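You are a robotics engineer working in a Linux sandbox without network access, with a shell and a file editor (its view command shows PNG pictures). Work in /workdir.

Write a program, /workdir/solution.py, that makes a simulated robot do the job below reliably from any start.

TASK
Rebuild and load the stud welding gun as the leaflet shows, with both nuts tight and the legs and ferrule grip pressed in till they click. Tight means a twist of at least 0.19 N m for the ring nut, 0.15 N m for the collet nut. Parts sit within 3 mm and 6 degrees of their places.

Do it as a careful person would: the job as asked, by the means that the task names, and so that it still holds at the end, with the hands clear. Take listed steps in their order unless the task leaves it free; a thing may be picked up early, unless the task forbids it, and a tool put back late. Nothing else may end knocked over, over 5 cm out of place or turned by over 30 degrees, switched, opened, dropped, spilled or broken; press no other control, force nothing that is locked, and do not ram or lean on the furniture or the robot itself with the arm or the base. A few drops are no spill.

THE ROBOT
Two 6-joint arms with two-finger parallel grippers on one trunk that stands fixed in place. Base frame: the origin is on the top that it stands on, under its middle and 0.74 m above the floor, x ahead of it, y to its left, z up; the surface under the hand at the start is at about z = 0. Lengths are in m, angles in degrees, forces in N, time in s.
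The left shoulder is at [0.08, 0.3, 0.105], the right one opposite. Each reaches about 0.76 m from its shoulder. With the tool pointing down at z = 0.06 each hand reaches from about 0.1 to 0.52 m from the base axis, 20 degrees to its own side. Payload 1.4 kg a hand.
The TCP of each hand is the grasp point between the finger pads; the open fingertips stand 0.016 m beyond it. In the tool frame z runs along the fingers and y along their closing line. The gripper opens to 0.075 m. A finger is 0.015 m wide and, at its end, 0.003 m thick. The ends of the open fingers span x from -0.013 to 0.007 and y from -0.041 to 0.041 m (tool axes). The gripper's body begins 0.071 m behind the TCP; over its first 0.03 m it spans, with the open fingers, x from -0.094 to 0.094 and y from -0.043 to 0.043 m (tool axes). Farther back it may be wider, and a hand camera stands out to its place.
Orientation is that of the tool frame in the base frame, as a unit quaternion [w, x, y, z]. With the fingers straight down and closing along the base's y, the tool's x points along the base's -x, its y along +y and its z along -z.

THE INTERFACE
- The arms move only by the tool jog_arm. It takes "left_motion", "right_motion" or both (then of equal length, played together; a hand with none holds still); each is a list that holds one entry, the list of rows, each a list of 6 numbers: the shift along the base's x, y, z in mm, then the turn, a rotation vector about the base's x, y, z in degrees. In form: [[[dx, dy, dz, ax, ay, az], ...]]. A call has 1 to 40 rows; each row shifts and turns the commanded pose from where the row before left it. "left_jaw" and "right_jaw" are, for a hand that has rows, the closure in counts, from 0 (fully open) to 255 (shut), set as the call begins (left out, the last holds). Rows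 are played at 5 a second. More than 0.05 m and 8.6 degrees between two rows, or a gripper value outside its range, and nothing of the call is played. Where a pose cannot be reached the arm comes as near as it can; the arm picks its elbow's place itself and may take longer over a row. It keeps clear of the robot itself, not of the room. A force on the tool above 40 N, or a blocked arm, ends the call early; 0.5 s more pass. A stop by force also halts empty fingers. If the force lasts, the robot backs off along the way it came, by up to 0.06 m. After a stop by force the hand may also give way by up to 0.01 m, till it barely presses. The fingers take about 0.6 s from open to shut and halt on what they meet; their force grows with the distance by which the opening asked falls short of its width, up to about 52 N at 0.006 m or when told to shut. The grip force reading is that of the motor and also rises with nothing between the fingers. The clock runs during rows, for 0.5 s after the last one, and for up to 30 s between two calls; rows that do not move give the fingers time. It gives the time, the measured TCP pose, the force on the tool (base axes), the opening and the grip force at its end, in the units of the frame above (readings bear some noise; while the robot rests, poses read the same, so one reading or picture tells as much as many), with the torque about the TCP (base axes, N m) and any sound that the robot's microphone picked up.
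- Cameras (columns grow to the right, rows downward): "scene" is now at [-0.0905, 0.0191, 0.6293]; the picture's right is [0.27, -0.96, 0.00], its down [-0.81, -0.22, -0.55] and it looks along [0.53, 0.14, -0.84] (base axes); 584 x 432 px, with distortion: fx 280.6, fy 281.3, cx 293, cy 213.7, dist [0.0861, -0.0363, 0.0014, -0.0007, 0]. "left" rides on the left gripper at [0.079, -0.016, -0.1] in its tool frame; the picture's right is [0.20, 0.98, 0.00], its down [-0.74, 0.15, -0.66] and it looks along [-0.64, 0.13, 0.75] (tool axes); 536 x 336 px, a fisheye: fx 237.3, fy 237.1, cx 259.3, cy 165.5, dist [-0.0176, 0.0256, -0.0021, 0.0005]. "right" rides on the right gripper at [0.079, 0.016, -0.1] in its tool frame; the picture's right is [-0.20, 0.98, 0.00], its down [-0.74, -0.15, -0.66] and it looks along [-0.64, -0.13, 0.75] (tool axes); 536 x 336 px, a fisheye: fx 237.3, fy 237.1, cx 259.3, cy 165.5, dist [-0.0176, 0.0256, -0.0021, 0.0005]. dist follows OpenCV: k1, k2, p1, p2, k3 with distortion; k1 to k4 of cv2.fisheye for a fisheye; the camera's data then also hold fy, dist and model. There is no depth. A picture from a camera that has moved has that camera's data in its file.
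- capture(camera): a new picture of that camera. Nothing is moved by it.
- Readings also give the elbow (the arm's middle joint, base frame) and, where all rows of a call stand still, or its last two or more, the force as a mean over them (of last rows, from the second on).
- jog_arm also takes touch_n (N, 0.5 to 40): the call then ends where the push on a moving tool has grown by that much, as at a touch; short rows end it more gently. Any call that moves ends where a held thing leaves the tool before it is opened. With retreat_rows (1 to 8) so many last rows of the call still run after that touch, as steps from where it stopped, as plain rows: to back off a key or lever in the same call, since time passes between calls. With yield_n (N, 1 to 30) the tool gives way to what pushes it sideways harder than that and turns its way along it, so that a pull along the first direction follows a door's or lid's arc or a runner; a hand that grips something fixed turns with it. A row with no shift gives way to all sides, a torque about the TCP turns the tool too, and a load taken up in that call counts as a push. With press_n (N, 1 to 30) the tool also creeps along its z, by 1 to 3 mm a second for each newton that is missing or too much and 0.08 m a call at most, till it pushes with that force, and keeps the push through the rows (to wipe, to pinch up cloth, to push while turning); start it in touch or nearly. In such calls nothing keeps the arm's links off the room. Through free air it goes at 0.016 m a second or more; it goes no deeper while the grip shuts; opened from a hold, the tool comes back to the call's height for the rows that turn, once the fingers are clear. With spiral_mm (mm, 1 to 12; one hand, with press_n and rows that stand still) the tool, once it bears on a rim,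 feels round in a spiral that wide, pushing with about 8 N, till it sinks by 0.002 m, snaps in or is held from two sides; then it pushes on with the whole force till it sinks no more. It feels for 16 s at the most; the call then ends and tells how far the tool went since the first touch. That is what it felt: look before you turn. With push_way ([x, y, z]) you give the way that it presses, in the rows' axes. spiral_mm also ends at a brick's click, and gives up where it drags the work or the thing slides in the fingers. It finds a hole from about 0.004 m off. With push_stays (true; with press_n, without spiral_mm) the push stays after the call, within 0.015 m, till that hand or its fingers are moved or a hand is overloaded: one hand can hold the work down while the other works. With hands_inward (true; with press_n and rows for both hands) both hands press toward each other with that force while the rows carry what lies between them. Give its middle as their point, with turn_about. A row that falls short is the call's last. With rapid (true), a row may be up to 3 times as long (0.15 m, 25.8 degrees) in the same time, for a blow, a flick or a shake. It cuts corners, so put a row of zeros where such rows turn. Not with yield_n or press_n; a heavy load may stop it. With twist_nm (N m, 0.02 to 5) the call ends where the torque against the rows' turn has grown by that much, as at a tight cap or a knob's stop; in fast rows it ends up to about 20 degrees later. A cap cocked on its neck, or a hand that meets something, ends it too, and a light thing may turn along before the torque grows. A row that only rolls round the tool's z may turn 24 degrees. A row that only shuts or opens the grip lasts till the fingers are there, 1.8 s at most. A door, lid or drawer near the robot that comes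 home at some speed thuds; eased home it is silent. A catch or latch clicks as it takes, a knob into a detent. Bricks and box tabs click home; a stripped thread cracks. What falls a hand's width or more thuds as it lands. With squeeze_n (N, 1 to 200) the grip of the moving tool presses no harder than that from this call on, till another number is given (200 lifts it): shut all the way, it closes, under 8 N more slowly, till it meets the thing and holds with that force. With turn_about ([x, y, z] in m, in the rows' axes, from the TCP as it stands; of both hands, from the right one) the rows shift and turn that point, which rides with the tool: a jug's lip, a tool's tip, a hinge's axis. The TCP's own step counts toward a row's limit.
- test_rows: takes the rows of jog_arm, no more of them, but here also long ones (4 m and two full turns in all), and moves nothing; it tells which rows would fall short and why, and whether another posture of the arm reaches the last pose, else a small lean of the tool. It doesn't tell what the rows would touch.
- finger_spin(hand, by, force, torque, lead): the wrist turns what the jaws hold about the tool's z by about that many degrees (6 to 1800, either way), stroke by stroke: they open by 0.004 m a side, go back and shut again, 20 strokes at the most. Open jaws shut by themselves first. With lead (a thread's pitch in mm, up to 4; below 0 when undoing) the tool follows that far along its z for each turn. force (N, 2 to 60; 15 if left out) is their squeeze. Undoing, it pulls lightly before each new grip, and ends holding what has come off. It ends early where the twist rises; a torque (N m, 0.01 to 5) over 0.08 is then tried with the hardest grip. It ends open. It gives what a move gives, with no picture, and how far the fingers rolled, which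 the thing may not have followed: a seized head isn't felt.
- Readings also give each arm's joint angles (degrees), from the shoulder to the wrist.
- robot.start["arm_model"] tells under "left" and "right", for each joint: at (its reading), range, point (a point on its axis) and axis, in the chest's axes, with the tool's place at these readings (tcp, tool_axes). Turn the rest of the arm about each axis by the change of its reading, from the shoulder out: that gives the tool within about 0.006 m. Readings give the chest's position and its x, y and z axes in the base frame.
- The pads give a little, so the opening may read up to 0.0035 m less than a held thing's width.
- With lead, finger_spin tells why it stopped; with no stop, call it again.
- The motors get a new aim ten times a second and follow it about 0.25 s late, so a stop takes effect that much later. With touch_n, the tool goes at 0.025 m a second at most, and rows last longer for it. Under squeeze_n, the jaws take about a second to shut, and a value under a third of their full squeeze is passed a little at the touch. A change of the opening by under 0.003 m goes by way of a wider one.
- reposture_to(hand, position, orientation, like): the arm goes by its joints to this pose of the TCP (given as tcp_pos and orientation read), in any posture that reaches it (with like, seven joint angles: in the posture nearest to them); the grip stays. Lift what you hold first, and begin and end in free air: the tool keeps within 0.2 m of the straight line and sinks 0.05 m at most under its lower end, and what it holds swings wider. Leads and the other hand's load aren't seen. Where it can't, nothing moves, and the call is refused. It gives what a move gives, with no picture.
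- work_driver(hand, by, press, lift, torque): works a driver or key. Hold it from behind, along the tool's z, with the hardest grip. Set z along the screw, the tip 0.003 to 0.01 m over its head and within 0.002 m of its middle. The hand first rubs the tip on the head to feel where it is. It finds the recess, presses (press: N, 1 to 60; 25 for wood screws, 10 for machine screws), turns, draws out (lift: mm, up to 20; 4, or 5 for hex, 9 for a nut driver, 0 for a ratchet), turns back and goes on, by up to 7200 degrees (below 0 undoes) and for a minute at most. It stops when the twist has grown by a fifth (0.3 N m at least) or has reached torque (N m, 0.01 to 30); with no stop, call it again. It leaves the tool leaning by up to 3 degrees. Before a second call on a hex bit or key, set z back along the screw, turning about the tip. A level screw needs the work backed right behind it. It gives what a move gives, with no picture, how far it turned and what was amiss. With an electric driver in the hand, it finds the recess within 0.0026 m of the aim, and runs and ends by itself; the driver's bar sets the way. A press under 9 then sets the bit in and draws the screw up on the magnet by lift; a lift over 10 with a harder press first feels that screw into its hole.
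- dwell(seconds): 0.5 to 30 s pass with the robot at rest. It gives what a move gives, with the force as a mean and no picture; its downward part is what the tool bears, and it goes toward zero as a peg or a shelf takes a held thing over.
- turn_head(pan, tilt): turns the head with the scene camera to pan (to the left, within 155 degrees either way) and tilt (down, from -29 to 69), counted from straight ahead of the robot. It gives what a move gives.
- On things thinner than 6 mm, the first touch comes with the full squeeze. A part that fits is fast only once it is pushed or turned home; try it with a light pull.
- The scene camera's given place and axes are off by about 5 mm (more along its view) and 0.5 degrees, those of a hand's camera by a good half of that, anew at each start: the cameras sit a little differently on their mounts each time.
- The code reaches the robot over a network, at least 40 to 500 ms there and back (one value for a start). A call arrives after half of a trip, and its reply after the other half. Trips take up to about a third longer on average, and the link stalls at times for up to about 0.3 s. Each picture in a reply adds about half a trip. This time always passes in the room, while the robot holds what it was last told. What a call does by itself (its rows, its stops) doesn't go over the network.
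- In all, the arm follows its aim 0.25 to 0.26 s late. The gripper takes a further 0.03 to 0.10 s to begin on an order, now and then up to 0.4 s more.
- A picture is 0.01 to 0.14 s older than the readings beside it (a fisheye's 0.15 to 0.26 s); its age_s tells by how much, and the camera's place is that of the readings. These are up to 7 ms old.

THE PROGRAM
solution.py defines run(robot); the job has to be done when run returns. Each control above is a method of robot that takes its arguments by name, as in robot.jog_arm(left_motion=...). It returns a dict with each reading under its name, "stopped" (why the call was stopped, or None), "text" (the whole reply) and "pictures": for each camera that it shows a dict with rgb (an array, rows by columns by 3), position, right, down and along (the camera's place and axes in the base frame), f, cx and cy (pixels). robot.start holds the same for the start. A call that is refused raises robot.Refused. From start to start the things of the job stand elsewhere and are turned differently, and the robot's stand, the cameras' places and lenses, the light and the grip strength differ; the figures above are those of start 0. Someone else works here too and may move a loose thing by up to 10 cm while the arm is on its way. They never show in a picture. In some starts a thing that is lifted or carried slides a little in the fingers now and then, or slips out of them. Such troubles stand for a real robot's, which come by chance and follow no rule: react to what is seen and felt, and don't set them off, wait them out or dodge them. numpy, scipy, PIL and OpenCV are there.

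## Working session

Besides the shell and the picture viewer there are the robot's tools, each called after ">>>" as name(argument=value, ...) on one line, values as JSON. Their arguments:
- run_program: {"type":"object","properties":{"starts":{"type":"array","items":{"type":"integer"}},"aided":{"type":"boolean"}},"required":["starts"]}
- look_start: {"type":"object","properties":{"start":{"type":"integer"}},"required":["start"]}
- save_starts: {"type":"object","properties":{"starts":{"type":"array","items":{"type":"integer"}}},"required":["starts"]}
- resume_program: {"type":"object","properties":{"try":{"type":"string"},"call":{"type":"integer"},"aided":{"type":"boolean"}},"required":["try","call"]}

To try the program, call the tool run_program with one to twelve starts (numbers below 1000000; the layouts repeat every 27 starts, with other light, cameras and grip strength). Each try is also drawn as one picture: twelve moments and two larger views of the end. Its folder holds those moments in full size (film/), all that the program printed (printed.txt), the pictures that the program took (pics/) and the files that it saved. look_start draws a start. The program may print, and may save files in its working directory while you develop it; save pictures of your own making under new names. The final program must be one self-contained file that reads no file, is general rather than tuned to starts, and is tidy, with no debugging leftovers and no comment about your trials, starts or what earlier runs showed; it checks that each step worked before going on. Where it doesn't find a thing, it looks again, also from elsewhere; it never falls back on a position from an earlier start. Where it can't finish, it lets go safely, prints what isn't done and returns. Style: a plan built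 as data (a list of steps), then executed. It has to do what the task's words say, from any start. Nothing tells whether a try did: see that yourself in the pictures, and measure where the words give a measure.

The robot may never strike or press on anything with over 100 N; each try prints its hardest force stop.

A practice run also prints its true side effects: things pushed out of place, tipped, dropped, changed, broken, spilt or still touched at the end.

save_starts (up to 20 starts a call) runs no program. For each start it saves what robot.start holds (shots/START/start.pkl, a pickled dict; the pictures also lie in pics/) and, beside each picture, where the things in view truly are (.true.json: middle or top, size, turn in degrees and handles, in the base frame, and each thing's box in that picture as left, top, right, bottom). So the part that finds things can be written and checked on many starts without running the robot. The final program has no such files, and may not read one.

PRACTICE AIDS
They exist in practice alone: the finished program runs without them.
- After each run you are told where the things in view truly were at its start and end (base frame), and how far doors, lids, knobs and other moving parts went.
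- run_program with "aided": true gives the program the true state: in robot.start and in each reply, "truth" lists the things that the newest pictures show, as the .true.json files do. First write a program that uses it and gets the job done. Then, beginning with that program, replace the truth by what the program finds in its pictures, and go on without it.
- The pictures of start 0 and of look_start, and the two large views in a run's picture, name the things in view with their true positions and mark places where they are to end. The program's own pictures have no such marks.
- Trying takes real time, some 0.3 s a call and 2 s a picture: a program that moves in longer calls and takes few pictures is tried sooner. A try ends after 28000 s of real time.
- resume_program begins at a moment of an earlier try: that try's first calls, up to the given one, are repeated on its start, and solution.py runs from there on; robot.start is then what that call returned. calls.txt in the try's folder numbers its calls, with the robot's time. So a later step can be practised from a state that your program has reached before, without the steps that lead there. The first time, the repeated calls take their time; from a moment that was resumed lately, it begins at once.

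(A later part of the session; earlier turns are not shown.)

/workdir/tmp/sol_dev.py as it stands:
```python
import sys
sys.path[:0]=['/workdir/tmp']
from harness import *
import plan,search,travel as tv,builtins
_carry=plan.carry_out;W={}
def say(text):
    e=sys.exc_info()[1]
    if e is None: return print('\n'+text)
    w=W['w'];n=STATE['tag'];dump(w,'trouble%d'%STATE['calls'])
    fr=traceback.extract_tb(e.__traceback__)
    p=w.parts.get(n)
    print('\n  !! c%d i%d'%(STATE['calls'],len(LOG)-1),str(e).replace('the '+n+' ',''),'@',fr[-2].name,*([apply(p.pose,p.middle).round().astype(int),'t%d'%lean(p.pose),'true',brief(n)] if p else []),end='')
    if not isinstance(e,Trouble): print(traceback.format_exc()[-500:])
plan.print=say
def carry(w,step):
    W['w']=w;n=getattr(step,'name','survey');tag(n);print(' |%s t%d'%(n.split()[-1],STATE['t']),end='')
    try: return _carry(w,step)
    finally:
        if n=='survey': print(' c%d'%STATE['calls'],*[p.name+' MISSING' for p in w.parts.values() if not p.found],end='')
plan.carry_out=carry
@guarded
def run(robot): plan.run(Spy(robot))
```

View /workdir/tmp/a.png

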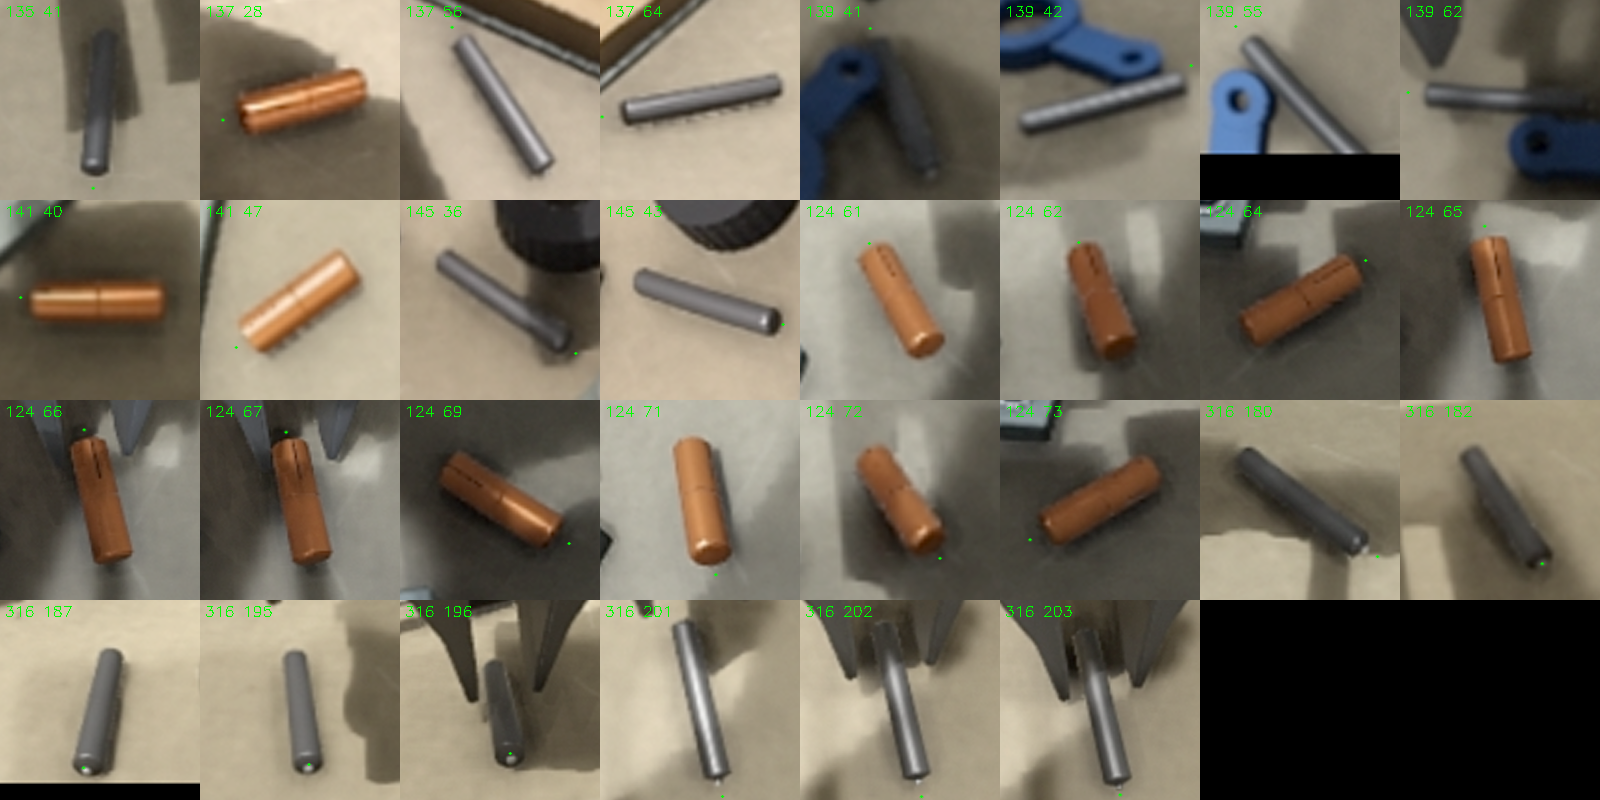

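```bash
cd /workdir && ls src && wc -l src/*.py && cat tmp/sol_inj.py && cat tmp/ed.py && cat build.py
```

```text
__pycache__
arm.py
belief.py
fitting.py
fixtures.py
geo.py
grasps.py
handling.py
head.txt
kinematics.py
plan.py
screwing.py
search.py
sight.py
space.py
things.py
travel.py
world.py
   190 src/arm.py
   159 src/belief.py
   237 src/fitting.py
   122 src/fixtures.py
   503 src/geo.py
   174 src/grasps.py
   179 src/handling.py
    93 src/kinematics.py
    71 src/plan.py
   129 src/screwing.py
   307 src/search.py
   167 src/sight.py
   139 src/space.py
   114 src/things.py
    85 src/travel.py
   144 src/world.py
  2813 total
import sys
sys.path[:0]=['/workdir/tmp']
import sol_dev
from sol_dev import *
import search
TODO=set();RNG=[None]
_must=Arm.must_follow
def must(s,path,**o):
    if s.load is not None and s.load.name in TODO and len(path)>8 and sys._getframe(1).f_code.co_name=='travel':
        TODO.discard(s.load.name);s.follow(path[:RNG[0].integers(2,int(len(path)*.85))]);s.open_to(s.load.kind.width+12);s.grip(20);raise Trouble('DROP')
    return _must(s,path,**o)
Arm.must_follow=must
_over=search.turned_over
def over_(view,part):
    r=_over(view,part)
    if r: print(' FLIP %.0f t%d'%(part.faith,lean(part.pose)),end='')
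    return r
search.turned_over=fitting.turned_over=over_
_sd=handling.set_down
def sd(world,arm,places):
    p=arm.load;_sd(world,arm,places);print(' DOWN t%d'%lean(p.pose),'' if p.found else 'lost',end='')
fitting.set_down=sd
_do=fitting.Fitting.do
def do(s,world):
    _do(s,world)
    if world.parts[s.name].fallen: print(' END',brief(s.name),end='')
fitting.Fitting.do=do
def run(robot):
    RNG[0]=rng=np.random.default_rng(int(abs(robot.start['left_tcp_pos'][1])*1e5+abs(robot.start['right_tcp_pos'][0])*1e4))
    TODO.update(CHOICE(rng))
    last=max(i for i,s in enumerate(plan.PLAN) if getattr(s,'name','') in TODO and isinstance(s,fitting.Fitting));del plan.PLAN[last+1:]
    sol_dev.run(robot)
CHOICE=lambda rng:['ring nut','stud collet','collet nut']
def sub(f,a,b):
    f='/workdir/src/'+f+'.py';s=open(f).read();assert s.count(a)==1,(f,a,s.count(a));open(f,'w').write(s.replace(a,b))
def cut(f,a,b,new):
    f='/workdir/src/'+f+'.py';s=open(f).read();assert s.count(a)==1,(f,a,s.count(a));i=s.index(a);j=len(s) if b is None else s.index(b,i+1);open(f,'w').write(s[:i]+new+s[j:])
import re,sys
ORDER='geo kinematics belief things arm sight space world grasps travel fixtures search handling fitting screwing plan'.split()
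out=open('/workdir/src/head.txt').read()
for m in ORDER:
    s=open(f'/workdir/src/{m}.py').read()
    s=re.sub(r'^from \w+ import \*\n+','',s)
    out+=s.rstrip()+'\n\n\n'
open(sys.argv[1] if len(sys.argv)>1 else '/workdir/solution.py','w').write(out.rstrip()+'\n')
```

```bash
cd /workdir && cat src/search.py
```

```text
from fixtures import *

# ---------------------------------------------------------------- finding the loose parts

LIKELY = 0.72
STEPPED = ("gun piston", "ferrule grip")


def on_table(view, pixels, height=0.0):
    """The points at this height over the table that the pixels show, and how many mm a pixel spans there."""
    camera = view.camera.pose
    rays = view.picture.ray(pixels) @ camera[:3, :3].T
    far = (camera[2, 3] - height) / np.maximum(-rays[..., 2:], 1e-3)
    return camera[:3, 3] + far * rays, far[..., 0] / view.picture.f[0]


def patches(view, tint, free):
    """The patches of a tint (their pixels) that have bare table around them and belong to no known thing."""
    picture = view.picture
    mask = np.uint8((picture.evidence(tint) > 0.5) & (free > 0.5))
    _, labels, stats, centres = cv2.connectedComponentsWithStats(cv2.dilate(mask, np.ones((3, 3))))
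    points, scales = on_table(view, centres)
    near = (np.hypot(points[:, 0] - 60, np.abs(points[:, 1]) - 300) < 680) & (points[:, 0] > -80)
    near &= view.world.wall.distance(points) > 15
    inner, found = cv2.erode(free, np.ones((5, 5))), []
    for label in np.flatnonzero(near & picture.shows(centres) & (scales < 4.3) & (stats[:, 4] > 15))[:80]:
        own = np.uint8(labels == label)
        ring = (cv2.dilate(own, np.ones((9, 9))) - cv2.dilate(own, np.ones((5, 5)))) * free
        bare = (ring * picture.evidence(BENCH)).sum() / (ring.sum() + 1)
        if label and bare > 0.5 and (own * mask * inner).sum() > max(3, 0.35 * (own * mask).sum()):
            found.append(np.argwhere(own * mask)[:, ::-1])
    return found


def covered_share(view, part, fit, patch):
    """How much of the patch the fitted part accounts for."""
    shifts = np.array([(0, 0), (1.5, 0), (-1.5, 0), (0, 1.5), (0, -1.5)])
    rays = view.picture.ray(patch[::1 + len(patch) // 200, None] + shifts).reshape(-1, 3)
    return hidden(3000 * rays, [(part.shape, fit.pose)]).reshape(-1, 5).any(1).mean()


def likeness(part, fit):
    """How well a fit on the table compares with the usual look of the part, which counts 1."""
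    return (fit.trust + fit.contrast) / part.kind.clarity


def guesses(view, part, patch):
    """Poses of the part that might explain a patch, each with its doubt."""
    kind, radius = part.kind, part.radius
    middle, scale = on_table(view, patch.mean(0), kind.width / 2)
    if not 0.25 * radius < (np.ptp(patch, axis=0) + 1).max() * scale < 3 * radius + 6 * scale:
        return
    off, lifted = 3 + 1.5 * scale + radius / 12, part.fallen * np.array([0, 0, 3, 4, 4, 0])
    for share in [0.5] if kind.tint is not SILVER or kind.height < kind.width else [0.15, 0.5, 0.9]:
        foot = on_table(view, patch.mean(0), share * kind.height)[0] * [1, 1, 0]
        for yaw in np.arange(0, kind.period or 1, 45):
            doubt = spread(upright(off, 15 * bool(kind.period)) + lifted)
            yield pose(foot, rot_z(yaw)), doubt
            if part.fallen and part.name in STEPPED:
                yield pose(foot, rot_z(yaw)) @ part.flip, doubt
    if part.fallen and kind.period != 180:
        slender = kind.height > 3 * kind.width
        along = np.linalg.svd(on_table(view, patch, kind.width / 2)[0] - middle, full_matrices=False)[2][0]
        doubt = [2 + radius / 15, 1 + 1.5 * scale + 2 * (not slender), off + radius / 6, 5 if slender else 15, 9, 0]
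        for yaw in bearing(along) + np.arange(0, 360, 180 if slender else 45):
            yield pose(middle, rot_z(yaw) @ rot_y(90)) @ pose(-part.middle), spread(doubt, pose(part.middle))


def sightings(view, part, patch):
    """The fits of the part to this patch, and what each is worth."""
    camera, scale = view.camera.pose, on_table(view, patch.mean(0))[1]
    for T, doubt in guesses(view, part, patch):
        covers = view.in_front(apply(T, part.middle), part.radius + 20, part)
        fit = view.fit(part.shape, inv(camera) @ T, doubt, covers, part.kind.tint)
        if fit is not None:
            worth = likeness(part, fit) * covered_share(view, part, fit, patch) * min(1, 0.3 + fit.outline.share)
            T = camera @ fit.pose
            missed = sum(norm(place - T[:3, 3]) < 15 for place in part.missed)
            lift = apply(T, part.feet(T))[:, 2].min()
            yield worth - 0.15 * missed * (scale > 1.3) - max(-lift - 2, (lift - 3) / 3, 0) / 30, part, fit, patch


def spot(view, parts, free):
    """Looks in a view for these parts; each patch goes to the part that explains it best.

    Returns the places of the sightings that are too weak to go by."""
    found = [sighting for tint in {part.kind.tint for part in parts} for patch in patches(view, tint, free)
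             for part in parts if part.kind.tint is tint for sighting in sightings(view, part, patch)]
    taken, hints = [], {}
    for worth, part, fit, patch in sorted(found, key=lambda sighting: -sighting[0]):
        if worth < 0.45 or part.found or any(covered_share(view, *other, patch) > 0.3 for other in taken):
            continue
        if worth < LIKELY:
            hints.setdefault(part, apply(view.camera.pose @ fit.pose, part.middle))
            continue
        taken.append((part, fit))
        part.put(view.camera.pose @ fit.pose, FIXED)
        part.unsettle(20, 10)
        if part.fallen:
            part.faith = 0.0
            part.loosen([0, 0, 3 + part.radius / 8, 9, 9, 0], pose(part.middle, part.pose[:3, :3].T))
        view.world.belief.fuse(view.camera, part, *fit.outline.equations(fit.pose, 0.8)[:2])
    return list(hints.values())


def reconsider(view, part, fit):
    """Turns a square part that stands about its axis, where that fits better than fit."""
    changes = [pose(R=rot_z(turn)) for turn in (30, -30) if part.kind.period == 90 and not part.lying]
    options = [(view.find(part, spread(upright(0.5, 10)), change), change) for change in changes]
    options = [option for option in options if option[0]]
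    other, change = max(options, key=lambda option: option[0].merit, default=(fit, None))
    if other.merit < fit.merit + 0.03:
        return fit
    part.reframe(change)
    part.loosen(upright(0.5, 10))
    return other


def own_edges(view, part, fit, rival):
    """How much those edges of a fit speak for it that its rival does not have."""
    (pixels, normals), (others, across) = (each.outline.project(each.pose) for each in (fit, rival))
    apart = pixels[:, None] - others
    shared = ((np.linalg.norm(apart, axis=2) < 2.2) & (np.abs((apart * across).sum(2)) < 1.3)
              & (np.abs(normals @ across.T) > 0.7))
    return (fit.outline.match(pixels, normals, 0.8)[1] - 0.45) @ ~shared.any(1)


def open_top(view, part, fit, rival):
    """How much a dark hole in the top speaks for a fit, where the view is close and steep enough."""
    picture, top, eye = view.picture, part.high[2] * UP, inv(fit.pose)[:3, 3]
    points = apply(fit.pose, top + np.outer((0, -1, 1), 0.85 * part.high[0] * unit(np.cross(UP, eye))))
    plain = picture.shows(picture.project(points)) & ~hidden(points, view.in_front(None, 0, part))
    if unit(eye - top)[2] < 0.3 or norm(eye - top) > 0.85 * picture.f[0] or not plain.all():
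        return 0.0
    hole, *rim = picture.sample(picture.project(points)[:, None], picture.tints)[:, 0, 0]
    return np.clip(15 * (min(rim) - hole - 0.55), -8, 8)


TELLTALES = {"stud collet": open_top,
             **dict.fromkeys((*STEPPED, "ring nut", "collet nut", "first gun leg", "second gun leg"), own_edges)}


def turned_over(view, part):
    """Weighs which end of a fallen part is which; takes it in, and tells, if they are the other way round."""
    telltale, doubt = TELLTALES.get(part.name), [0.5, 0.5, 2.5, 0, 0, 0]
    fits = [view.find(part), view.find(part, spread(doubt), part.flip)] if part.fallen and telltale else [None]
    if all(fits):
        part.faith += telltale(view, part, *fits) - telltale(view, part, *reversed(fits))
    if part.faith > -3:
        return False
    part.faith = -part.faith
    part.reframe(part.flip)
    part.loosen(doubt)
    view.measure(part, play=False)
    return True


def outdone(view, part, fit):
    """Tells whether a part fits much better in another posture."""
    rivals = [(worth, other) for patch in patches(view, part.kind.tint, view.uncovered(part))
              if covered_share(view, part, fit, patch) > 0.2 for worth, _, other, _ in sightings(view, part, patch)]
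    return any(worth > max(likeness(part, fit) + 0.12, LIKELY)
               and norm(apply(other.pose, part.middle) - apply(fit.pose, part.middle)) < 50 for worth, other in rivals)


def recheck(view, part):
    """Measures a loose part again, or gives it up where the view shows plainly that it is not there."""
    fit = view.find(part)
    if fit is None or fit.outline.share < 0.6 or norm(fit.pose[:3, 3]) / view.picture.f[0] > 2.2:
        return
    if part.fallen and outdone(view, part, fit):
        part.lose()
    elif fit.trust + max(fit.contrast, 0) > part.kind.faintest:
        fit = reconsider(view, part, fit)
        view.world.belief.fuse(view.camera, part, fit.weights, fit.values)
        turned_over(view, part)
    elif fit.outline.share > 0.85:
        part.dismiss()


def take_stock(view):
    """Brings the loose parts up to date with a view, and learns where the missing ones can hardly be."""
    world = view.world
    for part in world.parts.values():
        if part.loose:
            recheck(view, part)
    missing = [part for part in world.parts.values() if not part.found]
    if missing:
        free = view.uncovered()
        hints = spot(view, missing, free)
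        pixels, shown = view.shows(WORK_AREA + 8 * UP)
        shown &= view.picture.sample(pixels[:, None], cv2.erode(free, np.ones((9, 9))))[:, 0] > 0.5
        world.chance *= 1 - shown * np.interp(on_table(view, pixels)[1], (1.5, 3, 4.3), (0.9, 0.75, 0))
        for hint in hints:
            world.chance += 20 * world.chance.mean() * around(hint, 30)


def around(point, reach):
    """Weights for the work area that fall off with the distance from a point."""
    return np.exp(-((WORK_AREA - point)[:, :2] ** 2).sum(1) / reach ** 2)


def look_at(world, target, arms, eyes):
    """Has one of the arms look at a point, from a place away from the earlier eyes."""
    options = []
    for arm in arms:
        with suppress(Trouble):
            tools, costs = viewpoints(world, arm, target, (-5, 10, 25, 40), (210, 260, 330, 420))
            for eye in eyes:
                costs += 25 * np.exp(-2 * ((unit(tools[:, :3, 3] - target) - unit(eye - target)) ** 2).sum(1))
            options.append((arm, tools, costs + np.linalg.norm(tools[:, :3, 3] - target, axis=1) / 40))
    if not options:
        raise Trouble("no hand can look there")
    arm, tools, costs = min(options, key=lambda option: option[2].min())
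    travel_to_best(world, arm, tools, costs, True)
    eyes.append(arm.pose[:3, 3])
    return world.look(arm.side)


def calibrate(world, arm):
    """Learns where the hand truly is from two views of the gun."""
    eyes = []
    for _ in range(2):
        take_stock(look_at(world, apply(world.gun.pose, 60 * UP), [arm], eyes))


def expect(world, centre, reach):
    """Takes the missing parts to be most likely within reach of the centre."""
    gaps = np.min([body.distance(WORK_AREA + 8 * UP) for body in world.fixtures], 0)
    world.chance = (gaps > 6) * (0.02 + around(centre, reach))


def search(world, parts, looks):
    """Looks with the hands, and now and then with the head, where the missing parts are likeliest to be."""
    spots, eyes = WORK_AREA[::5], []
    nearness = np.array([around(point, 60) for point in spots])
    for look in range(looks):
        if all(part.found for part in parts):
            return
        with suppress(Trouble):
            if look % 5 == 0:
                take_stock(world.look("scene"))
            else:
                best = (nearness @ world.chance).argmax()
                world.chance *= 1 - 0.5 * nearness[best]
                take_stock(look_at(world, spots[best] + 8 * UP, world.arms.values(), eyes))


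def revisit(world, part, holder, places):
    """Looks for a part at places in the gun or the rack."""
    eyes, merits = [], np.zeros(len(places))
    for look in range(3):
        view = look_at(world, apply(holder.pose @ places[0], part.middle), world.arms.values(), eyes)
        for i, T in enumerate(places):
            part.put(T, [1, 1, 2.5, 1.5, 1.5, 2], holder)
            fit = view.find(part)
            merits[i] += 0 if fit is None else fit.merit / 3
        part.lose()
    if merits.max() > 0.45:
        part.put(places[merits.argmax()], [1, 1, 2.5, 1.5, 1.5, 2], holder)
        view.measure(part)


def locate(world, part, haunts):
    """Finds a lost part on the table, or else at one of its haunts nearby; a fallen one is viewed from all sides."""
    last, eyes = part.position, []
    expect(world, last, 170)
    search(world, [part], 10)
    while part.fallen and part.found and len(eyes) < 3:
        take_stock(look_at(world, apply(part.pose, part.middle), world.arms.values(), eyes))
    if part.fallen and part.found:
        part.ground()
    for holder, places in haunts:
        if not part.found and norm(((holder.pose @ places[0])[:3, 3] - last)[:2]) < 30:
            revisit(world, part, holder, places)
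    if not part.found:
        part.put(pose(last), FIXED)
        part.found, part.fallen = False, True
        raise Trouble(f"the {part.name} is nowhere to be seen")


class Survey:
    """Finds the fixtures, the hands' true places and the loose parts."""

    def __str__(self):
        return "looking the bench over"

    def do(self, world):
        for arm in world.arms.values():
            if world.setbacks:
                park(world, arm, 50 * (world.setbacks % 2))
            else:
                arm.must_follow(paced(arm.side, [arm.joints, np.array([arm.joints[0], *TUCKED])]))
        for pan in 15, 40, -15, -40:
            world.rig.call("turn_head", pan=pan, tilt=58 - 3 * world.setbacks)
            view = world.look("scene")
            if find_fixtures(world, view):
                break
        else:
            raise Trouble("the gun, the rack or the leaflet is not in sight")
        expect(world, world.gun.position, 400)
        take_stock(view)
        world.rig.call("turn_head", pan=0, tilt=60)
        for arm in world.arms.values():
            calibrate(world, arm)
            park(world, arm)
        search(world, world.parts.values(), 10)
```

```bash
cd /workdir && cat src/handling.py src/grasps.py
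```

```text
from search import *

# ---------------------------------------------------------------- taking and leaving parts

SLID = np.array([2.5, 0.05, 2.5, 0.1, 6, 3])


def headroom(part, tool):
    """How far the fingertips have to rise from a grasp to be over the part."""
    top = apply(part.pose, np.concatenate([solid.corners for solid in part.shape]))[:, 2].max()
    return top - apply(tool, (1.5, 0, 15.6))[2] + 5


def contact(part):
    """In the frame of a held part: the middle of the pads, with z up the part and y across the pads."""
    tool = inv(part.local)
    across = unit(tool[:3, 1] * [1, 1, 0])
    height = np.clip(apply(tool, (1.5, 0, 10))[2], 0, part.kind.height)
    return pose(height * UP, np.column_stack([np.cross(across, UP), across, UP]))


def centre_in_fingers(part):
    """Takes in that flat pads hold a round part midway between them, with its axis along their faces."""
    at, axis = apply(part.local, contact(part)[:3, 3]), part.local[:3, 2]
    centred = shifted(turned(part.local, np.cross(axis, axis * [1, 0, 1]) / RAD, at), [0, -at[1], 0])
    part.tie(part.parent, centred, [1e3, 0.15, 1e3, 0.3, 1e3, 1e3], contact(part))


def spans(arm, part):
    return -4 < arm.width - part.kind.width < 2.5


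def check_width(arm, part):
    if not spans(arm, part):
        raise Trouble(f"the {part.name} is not between the fingers")


def close_on(arm, part):
    arm.grip(part.kind.squeeze)
    if part.loose and not spans(arm, part):
        part.lose()
    check_width(arm, part)
    part.ride(arm.wrist)
    arm.load, part.seat = part, None
    part.loosen([0.4, 3, 0.4, 2 + 3 * abs(part.local[1, 2]) / RAD, 1.0, 1.5], contact(part))
    centre_in_fingers(part)


def likeliest_slide(views, part, covariance, levered):
    """The change of a held part's pose that best suits all views."""
    change = np.eye(4)
    for share in 1, 1 / 9:
        poses = [inv(view.camera.pose) @ part.pose @ change for view in views]
        outlines = [Outline(view.picture, part.shape, T, view.in_front(None, 0, part), part.tint)
                    for view, T in zip(views, poses)]
        sights = [sight for sight in zip(outlines, poses) if len(sight[0]) >= 12]
        if sights:
            change = change @ twist(best_twist(sights, share * covariance, levered))
    return change


def reassess(views, part):
    """Takes in that a held part has slid far, where views bear this out; the first is that of its own hand."""
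    far = spread([6, 0.3, max(4, part.kind.height / 10), 0.3, 8, 3], contact(part))

    def worth(change):
        fits = [view.find(part, 0, change) for view in views]
        merit = sum(weight * fit.levered_merit(far) for weight, fit in zip((2, 1), fits) if fit)
        return merit - 0.012 * max(change[2, 3], 0)

    change = max((likeliest_slide(views, part, far, levered) for levered in (False, True)), key=worth)
    if worth(change) > worth(np.eye(4)) + 0.14:
        part.reframe(change)
        part.loosen(SLID / 2.5, contact(part))
        for view in reversed(views):
            view.measure(part, play=False)


def check_hold(view, part):
    """Measures a held part from its own hand, allowing for its having slid in the fingers."""
    belief = view.world.belief
    reassess([view], part)
    fit = view.find(part, spread(SLID, contact(part)))
    if fit is None or fit.trust < 0.3:
        raise Trouble(f"the {part.name} is not seen in the fingers")
    expected = fit.weights @ belief.doubt(view.camera, part) @ fit.weights.T + np.eye(6)
    if fit.values @ np.linalg.solve(expected, fit.values) > 20:
        part.loosen(SLID, contact(part))
    belief.fuse(view.camera, part, fit.weights, fit.values)


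def take(world, part, move):
    """Grips the part where it is and lifts it, unless it is in the gun and to stay there."""
    arm, grasp = move.arm, inv(part.pose) @ move.tool
    planned = {other: other.pose for other in world.parts.values() if other.loose}
    way, support = present_place(part).way_out(move.tool), part.parent
    clear = min(headroom(part, move.tool) / way[2], 0.9)

    def over(share):
        return shifted(part.pose @ grasp, share * way)

    def sight():
        view = world.look(arm.side)
        if not view.measure(part, 0.25):
            part.lose()
        return view

    def must_be_there():
        if not part.found:
            raise Trouble(f"the {part.name} is not where it was")

    def retreat():
        if arm.load is None:
            arm.open_to(move.width)
            arm.glide(over(1), 6, free=False)

    travel(world, arm, over(1), move.width)
    if support is None:
        part.unsettle(4, 4)
        arm.wrist.loosen(arm.wrist.DRIFT * (1.5 + min(world.setbacks, 3)))
    take_stock(sight())
    must_be_there()
    for other in world.parts.values():
        if other.loose and (other is part or norm(other.position - part.position) < 130):
            if other not in planned or other.strayed(planned[other]):
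                raise Trouble(f"the {other.name} has moved")
    with undone_by(retreat):
        arm.glide(over(clear), 6)
        sight()
        must_be_there()
        arm.settle(over(clear), 1.8)
        arm.glide(over(0.02), 4)
        world.look(arm.side).measure(part)
        miss = arm.settle(over(0), 0.8, tries=5)
        if miss[2] < -3.5 or norm(miss[:2]) > 4.5:
            arm.restart()
            raise Trouble(f"the hand does not get down to the {part.name}")
        close_on(arm, part)
    if support is not world.gun or move.place.frame is None:
        arm.glide(shifted(arm.pose, way * min(1, 40 / norm(way))), 5)
        check_width(arm, part)
        check_hold(world.look(arm.side), part)


def let_go(arm, part, support):
    arm.relax()
    part.ride(support)
    arm.load = None
    arm.open_to(part.kind.width + 7)


def backed_off(arm, tool, distance):
    """The pose from drawing the open fingers away in their own plane, as steeply as the arm can."""
    back = np.cross(UP, tool[:3, 1])
    goals = np.array([shifted(tool, distance * (np.cos(slope) * UP + np.sin(slope) * back))
                      for slope in np.arange(0, 80, 15) * RAD])
    return goals[joint_room(arm.side, arm.wrist.joints_for(goals)).clip(None, 2).argmax()]


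def set_down(world, arm, places):
    """Puts the held part down on the table, at the best of the places."""
    part = arm.load
    grasp = inv(part.local)[None]
    options = [(*hold_costs(world, part, arm, place, grasp, 8, 0.5), place) for place in places]
    options = [option for option in options if np.isfinite(option[0][0])]
    if not options:
        raise Trouble(f"there is no room to put the {part.name} down")
    _, poses, place = min(options, key=lambda option: option[0][0] + lean(option[2].pose) / 3)
    way = place.way_out(poses[0] @ grasp[0])
    travel(world, arm, shifted(poses[0] @ grasp[0], way))
    check_hold(world.look(arm.side), part)
    arm.glide(shifted(poses[0] @ inv(part.local), 6 * UP), 6)
    arm.glide(shifted(poses[0] @ inv(part.local), -1.5 * UP), 2, free=False, push=arm.give(-UP))
    let_go(arm, part, None)
    part.put(poses[0], FIXED)
    part.unsettle(3, 3)
    arm.glide(shifted(arm.pose, way), 6)
    if not world.look(arm.side).measure(part):
        part.lose()
from world import *

# ---------------------------------------------------------------- choosing how to hold a part


def holding(tip, yaw, pitch):
    """The tool's pose in the frame of a part whose foot lies tip below the fingertips."""
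    R = pointing(yaw, pitch)
    on_axis = R @ (1 + 2.5 * np.clip(pitch / 22, -1, 1), 0, 15.6 - max(pitch - 30, 0) * 0.12)
    lowest = min((R @ (x, 0, 15.6))[2] for x in (-4.5, 7.5))
    return pose((-on_axis[0], -on_axis[1], tip - lowest), R)


def shallow(tool, kind):
    """Draws a grasp back till the fingertips clear the table that the part lies on."""
    deepest = apply(tool, [(-4.5, 0, 15.6), (7.5, 0, 15.6)])[:, 0].max()
    return shifted(tool, (min(kind.width / 2 - 0.7 - deepest, 0), 0, 0))


def grasps_of(part):
    """The poses of the tool in a part's frame that may hold it, and what each costs."""
    kind = part.kind
    yaws = {0: [0], 90: np.arange(0, 90, 15), 180: np.arange(-30, 31, 10)}[kind.period]
    found = [(holding(tip, yaw, pitch), 4 * i + (yaw / 25) ** 2 * (kind.period == 180))
             for i, tip in enumerate(kind.tips) for yaw in yaws for pitch in range(-15, 61, 5)]
    if lean(part.pose) > 45:
        found = [(part.flip @ tool, cost) for tool, cost in found if not part.lying]
        found += [(shallow(holding(tip + more, 0, pitch) @ roll, kind), more + abs(80 - pitch) / kind.width)
                  for tip in kind.tips for more in (0, 3) for pitch in range(45, 136, 9)
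                  for roll in (np.eye(4), pose((3, 0, 0), rot_z(180)))]
    return tuple(np.array(column) for column in zip(*found))


def spins(kind, T, step):
    """The poses that are the same as T for a part of this kind."""
    return np.array([T @ pose(R=rot_z(a)) for a in np.arange(0, 360, kind.period or step)])


def posture_costs(space, tools, rise=0, draw=0, spare=2.5):
    """What it costs to have the hand on the way to each tool pose, from rise above and draw behind it."""
    side, shares = space.arm.side, np.linspace(0, 1, 5 if rise else 1)
    ways = tools.reshape(-1, 1, 4, 4).repeat(len(shares), 1)
    across, along = ways[:, 0, :3, 1], ways[:, 0, :3, 2]
    ways[..., :3, 3] += shares[:, None] * (rise * UP - draw * along)[:, None]
    q = space.arm.wrist.joints_for(ways)
    ahead = np.cross(across, UP)
    pitch = np.arctan2((along * ahead).sum(1), -along[:, 2]) / RAD
    outward = unit((ways[:, 0, :3, 3] - SHOULDER[side]) * [1, 1, 0])
    yaw = np.arccos((unit(ahead) * outward).sum(1).clip(-1, 1)) / RAD
    stretch = np.nan_to_num(-q[..., 2].min(1) - 35).clip(0)
    off_axis = np.linalg.norm((ways @ inv(TOOL))[..., :2, 3] - SHOULDER[side][:2], axis=2).min(1)
    room = np.minimum(joint_room(side, q).min(1), (off_axis - 45) / 5)
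    costs = (((pitch - 10) / 20) ** 2 + (yaw / 45) ** 2 + (across[:, 2] / 0.15) ** 2 + (stretch / 8) ** 2
             + ((9 - room).clip(0) / 2.2) ** 2)
    costs[(room < max(spare, 0.7)) | (stretch > 34 - 2 * spare) | (costs > 65 - 8 * spare)] = np.inf
    reached = np.flatnonzero(np.isfinite(costs))
    for start in range(0, len(reached), 60):
        i = reached[start:start + 60]
        gaps = space.gaps(q[i].reshape(-1, 6)).reshape(len(i), len(shares), -1)
        fine, rest = (gaps[..., 0] - 3 * shares).min(1), gaps[..., 1:-1].min((1, 2))
        clear = (fine > 0.6 * spare - 1) & (rest > 3 * spare - 2.5) & (gaps[..., -1].min(1) > 0.4 * spare - 1)
        narrowness = 40 / (fine + 2).clip(1) + 8 * (2.5 - fine).clip(0) + 140 / (rest + 5).clip(1)
        costs[i] += np.where(clear, narrowness, np.inf)
    return costs.reshape(tools.shape[:-2])


def screened(world, arm, tools, target):
    """For each pose of the tool whether a fixture stands between its camera and the target."""
    eyes = tools[..., :3, :3] @ world.cameras[arm.side].local[:3, 3] + tools[..., :3, 3]
    screens = [(body.shape, shifted(body.pose, -target)) for body in world.fixtures if body.found]
    return hidden(eyes.reshape(-1, 3) - target, screens).reshape(eyes.shape[:-1])


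@dataclass
class Place:
    """A pose of a part in a frame (None is the table); the hand comes from rise above and draw behind."""
    frame: Body
    local: np.ndarray
    rise: float = 8
    draw: float = 42

    @property
    def pose(self):
        return self.local if self.frame is None else self.frame.pose @ self.local

    def way_out(self, tool):
        return self.rise * UP - self.draw * tool[:3, 2]


def present_place(part):
    """Where a part is; from the rack or the gun it has to be drawn straight up."""
    if part.parent is None:
        return Place(None, part.pose)
    return Place(None, part.pose, max(part.kind.height - part.kind.tips[0] + 25, 45), 0)


def hold_costs(world, part, arm, place, grasps, opening, spare=2.5, rolls=(0,)):
    """For each grasp the cost of holding the part at the place, and the best of its equal poses there.

    The fingers may tip the part by rolls. Poses cost more that have been tried in vain or give no view of it."""
    space = Space(world, arm, part.kind.width + opening, ignore=[part], alone=True)
    poses = spins(part.kind, place.pose, 10 if len(rolls) == 1 else 5)
    held = (part.kind.tips[-1] + part.kind.height) / 2 * UP
    poses = np.concatenate([poses @ turned(np.eye(4), (roll, 0, 0), held) for roll in rolls])
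    tools = poses[:, None] @ grasps
    costs = posture_costs(space, tools, place.rise, place.draw, spare)
    if place.frame is None:
        costs += 25 * screened(world, arm, tools, apply(place.pose, part.middle))
    for tried in [tool for user, tool in world.tried if user is arm]:
        costs += 12 * np.exp(-(((tools - tried) / [0.5, 0.5, 0.5, 35]) ** 2).sum((-1, -2)))
    return costs.min(0), poses[costs.argmin(0)]


def free_spots(world, part):
    """A few places on the table, clear of all other things, to stand the part, or to lay it if it has fallen."""
    grid = np.array([(x, y, 0.0) for x in range(140, 441, 30) for y in range(-300, 301, 30)])
    gaps = np.min([body.distance(grid + 5 * UP) for body in world.bodies if body.found and body is not part], 0)
    worth = np.minimum(gaps - part.radius, 80) - np.linalg.norm(grid - (240, 0, 0), axis=1) / 8
    worth[gaps < part.radius + 25] = -np.inf
    spots = []
    while len(spots) < 4 and np.isfinite(worth.max()):
        spots.append(grid[worth.argmax()])
        worth[np.linalg.norm(grid - spots[-1], axis=1) < 110] = -np.inf
    yaws = range(0, 180, 45) if part.kind.period == 180 else [0]
    standing = [pose(spot, rot_z(yaw)) for spot in spots for yaw in yaws if part.name not in IN_RACK]
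    laid = [pose(spot + part.high[0] * UP, rot_z(yaw) @ rot_y(90)) @ pose(-part.middle)
            for spot in spots[:2] for yaw in range(0, 360, 45) if part.fallen and part.kind.period != 180]
    return [Place(None, T) for T in standing + laid]


@dataclass
class Move:
    """One carry of a part: the arm, how wide it opens, the tool's pose at both ends, and the place reached."""
    cost: float
    arm: Arm
    width: float
    tool: np.ndarray
    end: np.ndarray
    place: Place


def next_move(world, part, seat):
    """The first move of the best route to the seat: straight there, or by way of a free spot."""
    grasps, base = grasps_of(part)

    def options(place, *terms):
        return {arm: hold_costs(world, part, arm, place, grasps, *terms) for arm in world.arms.values()}

    def carry(here, there, place):
        moves = []
        for arm, (costs, poses) in here.items():
            total = costs + there[arm][0] + base
            i = int(total.argmin())
            moves.append(Move(total[i], arm, part.kind.width + opening, poses[i] @ grasps[i],
                              there[arm][1][i] @ grasps[i], place))
        return min(moves, key=lambda move: move.cost)

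    routes, stops = [], []
    for spare, opening, roll, surcharge in (2.5, 12, 0, 0), (1, 8, 5, 16), (0, 6, 10, 22):
        rolls = range(-roll, roll + 1, 5) if part.loose else (0,)
        start, end = options(present_place(part), opening, spare, rolls), options(seat, 7, max(spare, 1.5))
        moves = [carry(start, end, seat)]
        if moves[0].cost > 36 and not stops:
            stops = [(stop, options(stop, 12, 2.5)) for stop in free_spots(world, part)]
        for stop, midway in stops:
            moves.append(carry(start, midway, stop))
            moves[-1].cost += carry(midway, end, seat).cost + 14
        routes += [(move.cost + surcharge, move) for move in moves]
        cost, best = min(routes, key=lambda route: route[0])
        if cost < 55:
            break
    if not np.isfinite(cost):
        raise Trouble(f"no arm can bring the {part.name} to its place")
    return best
```

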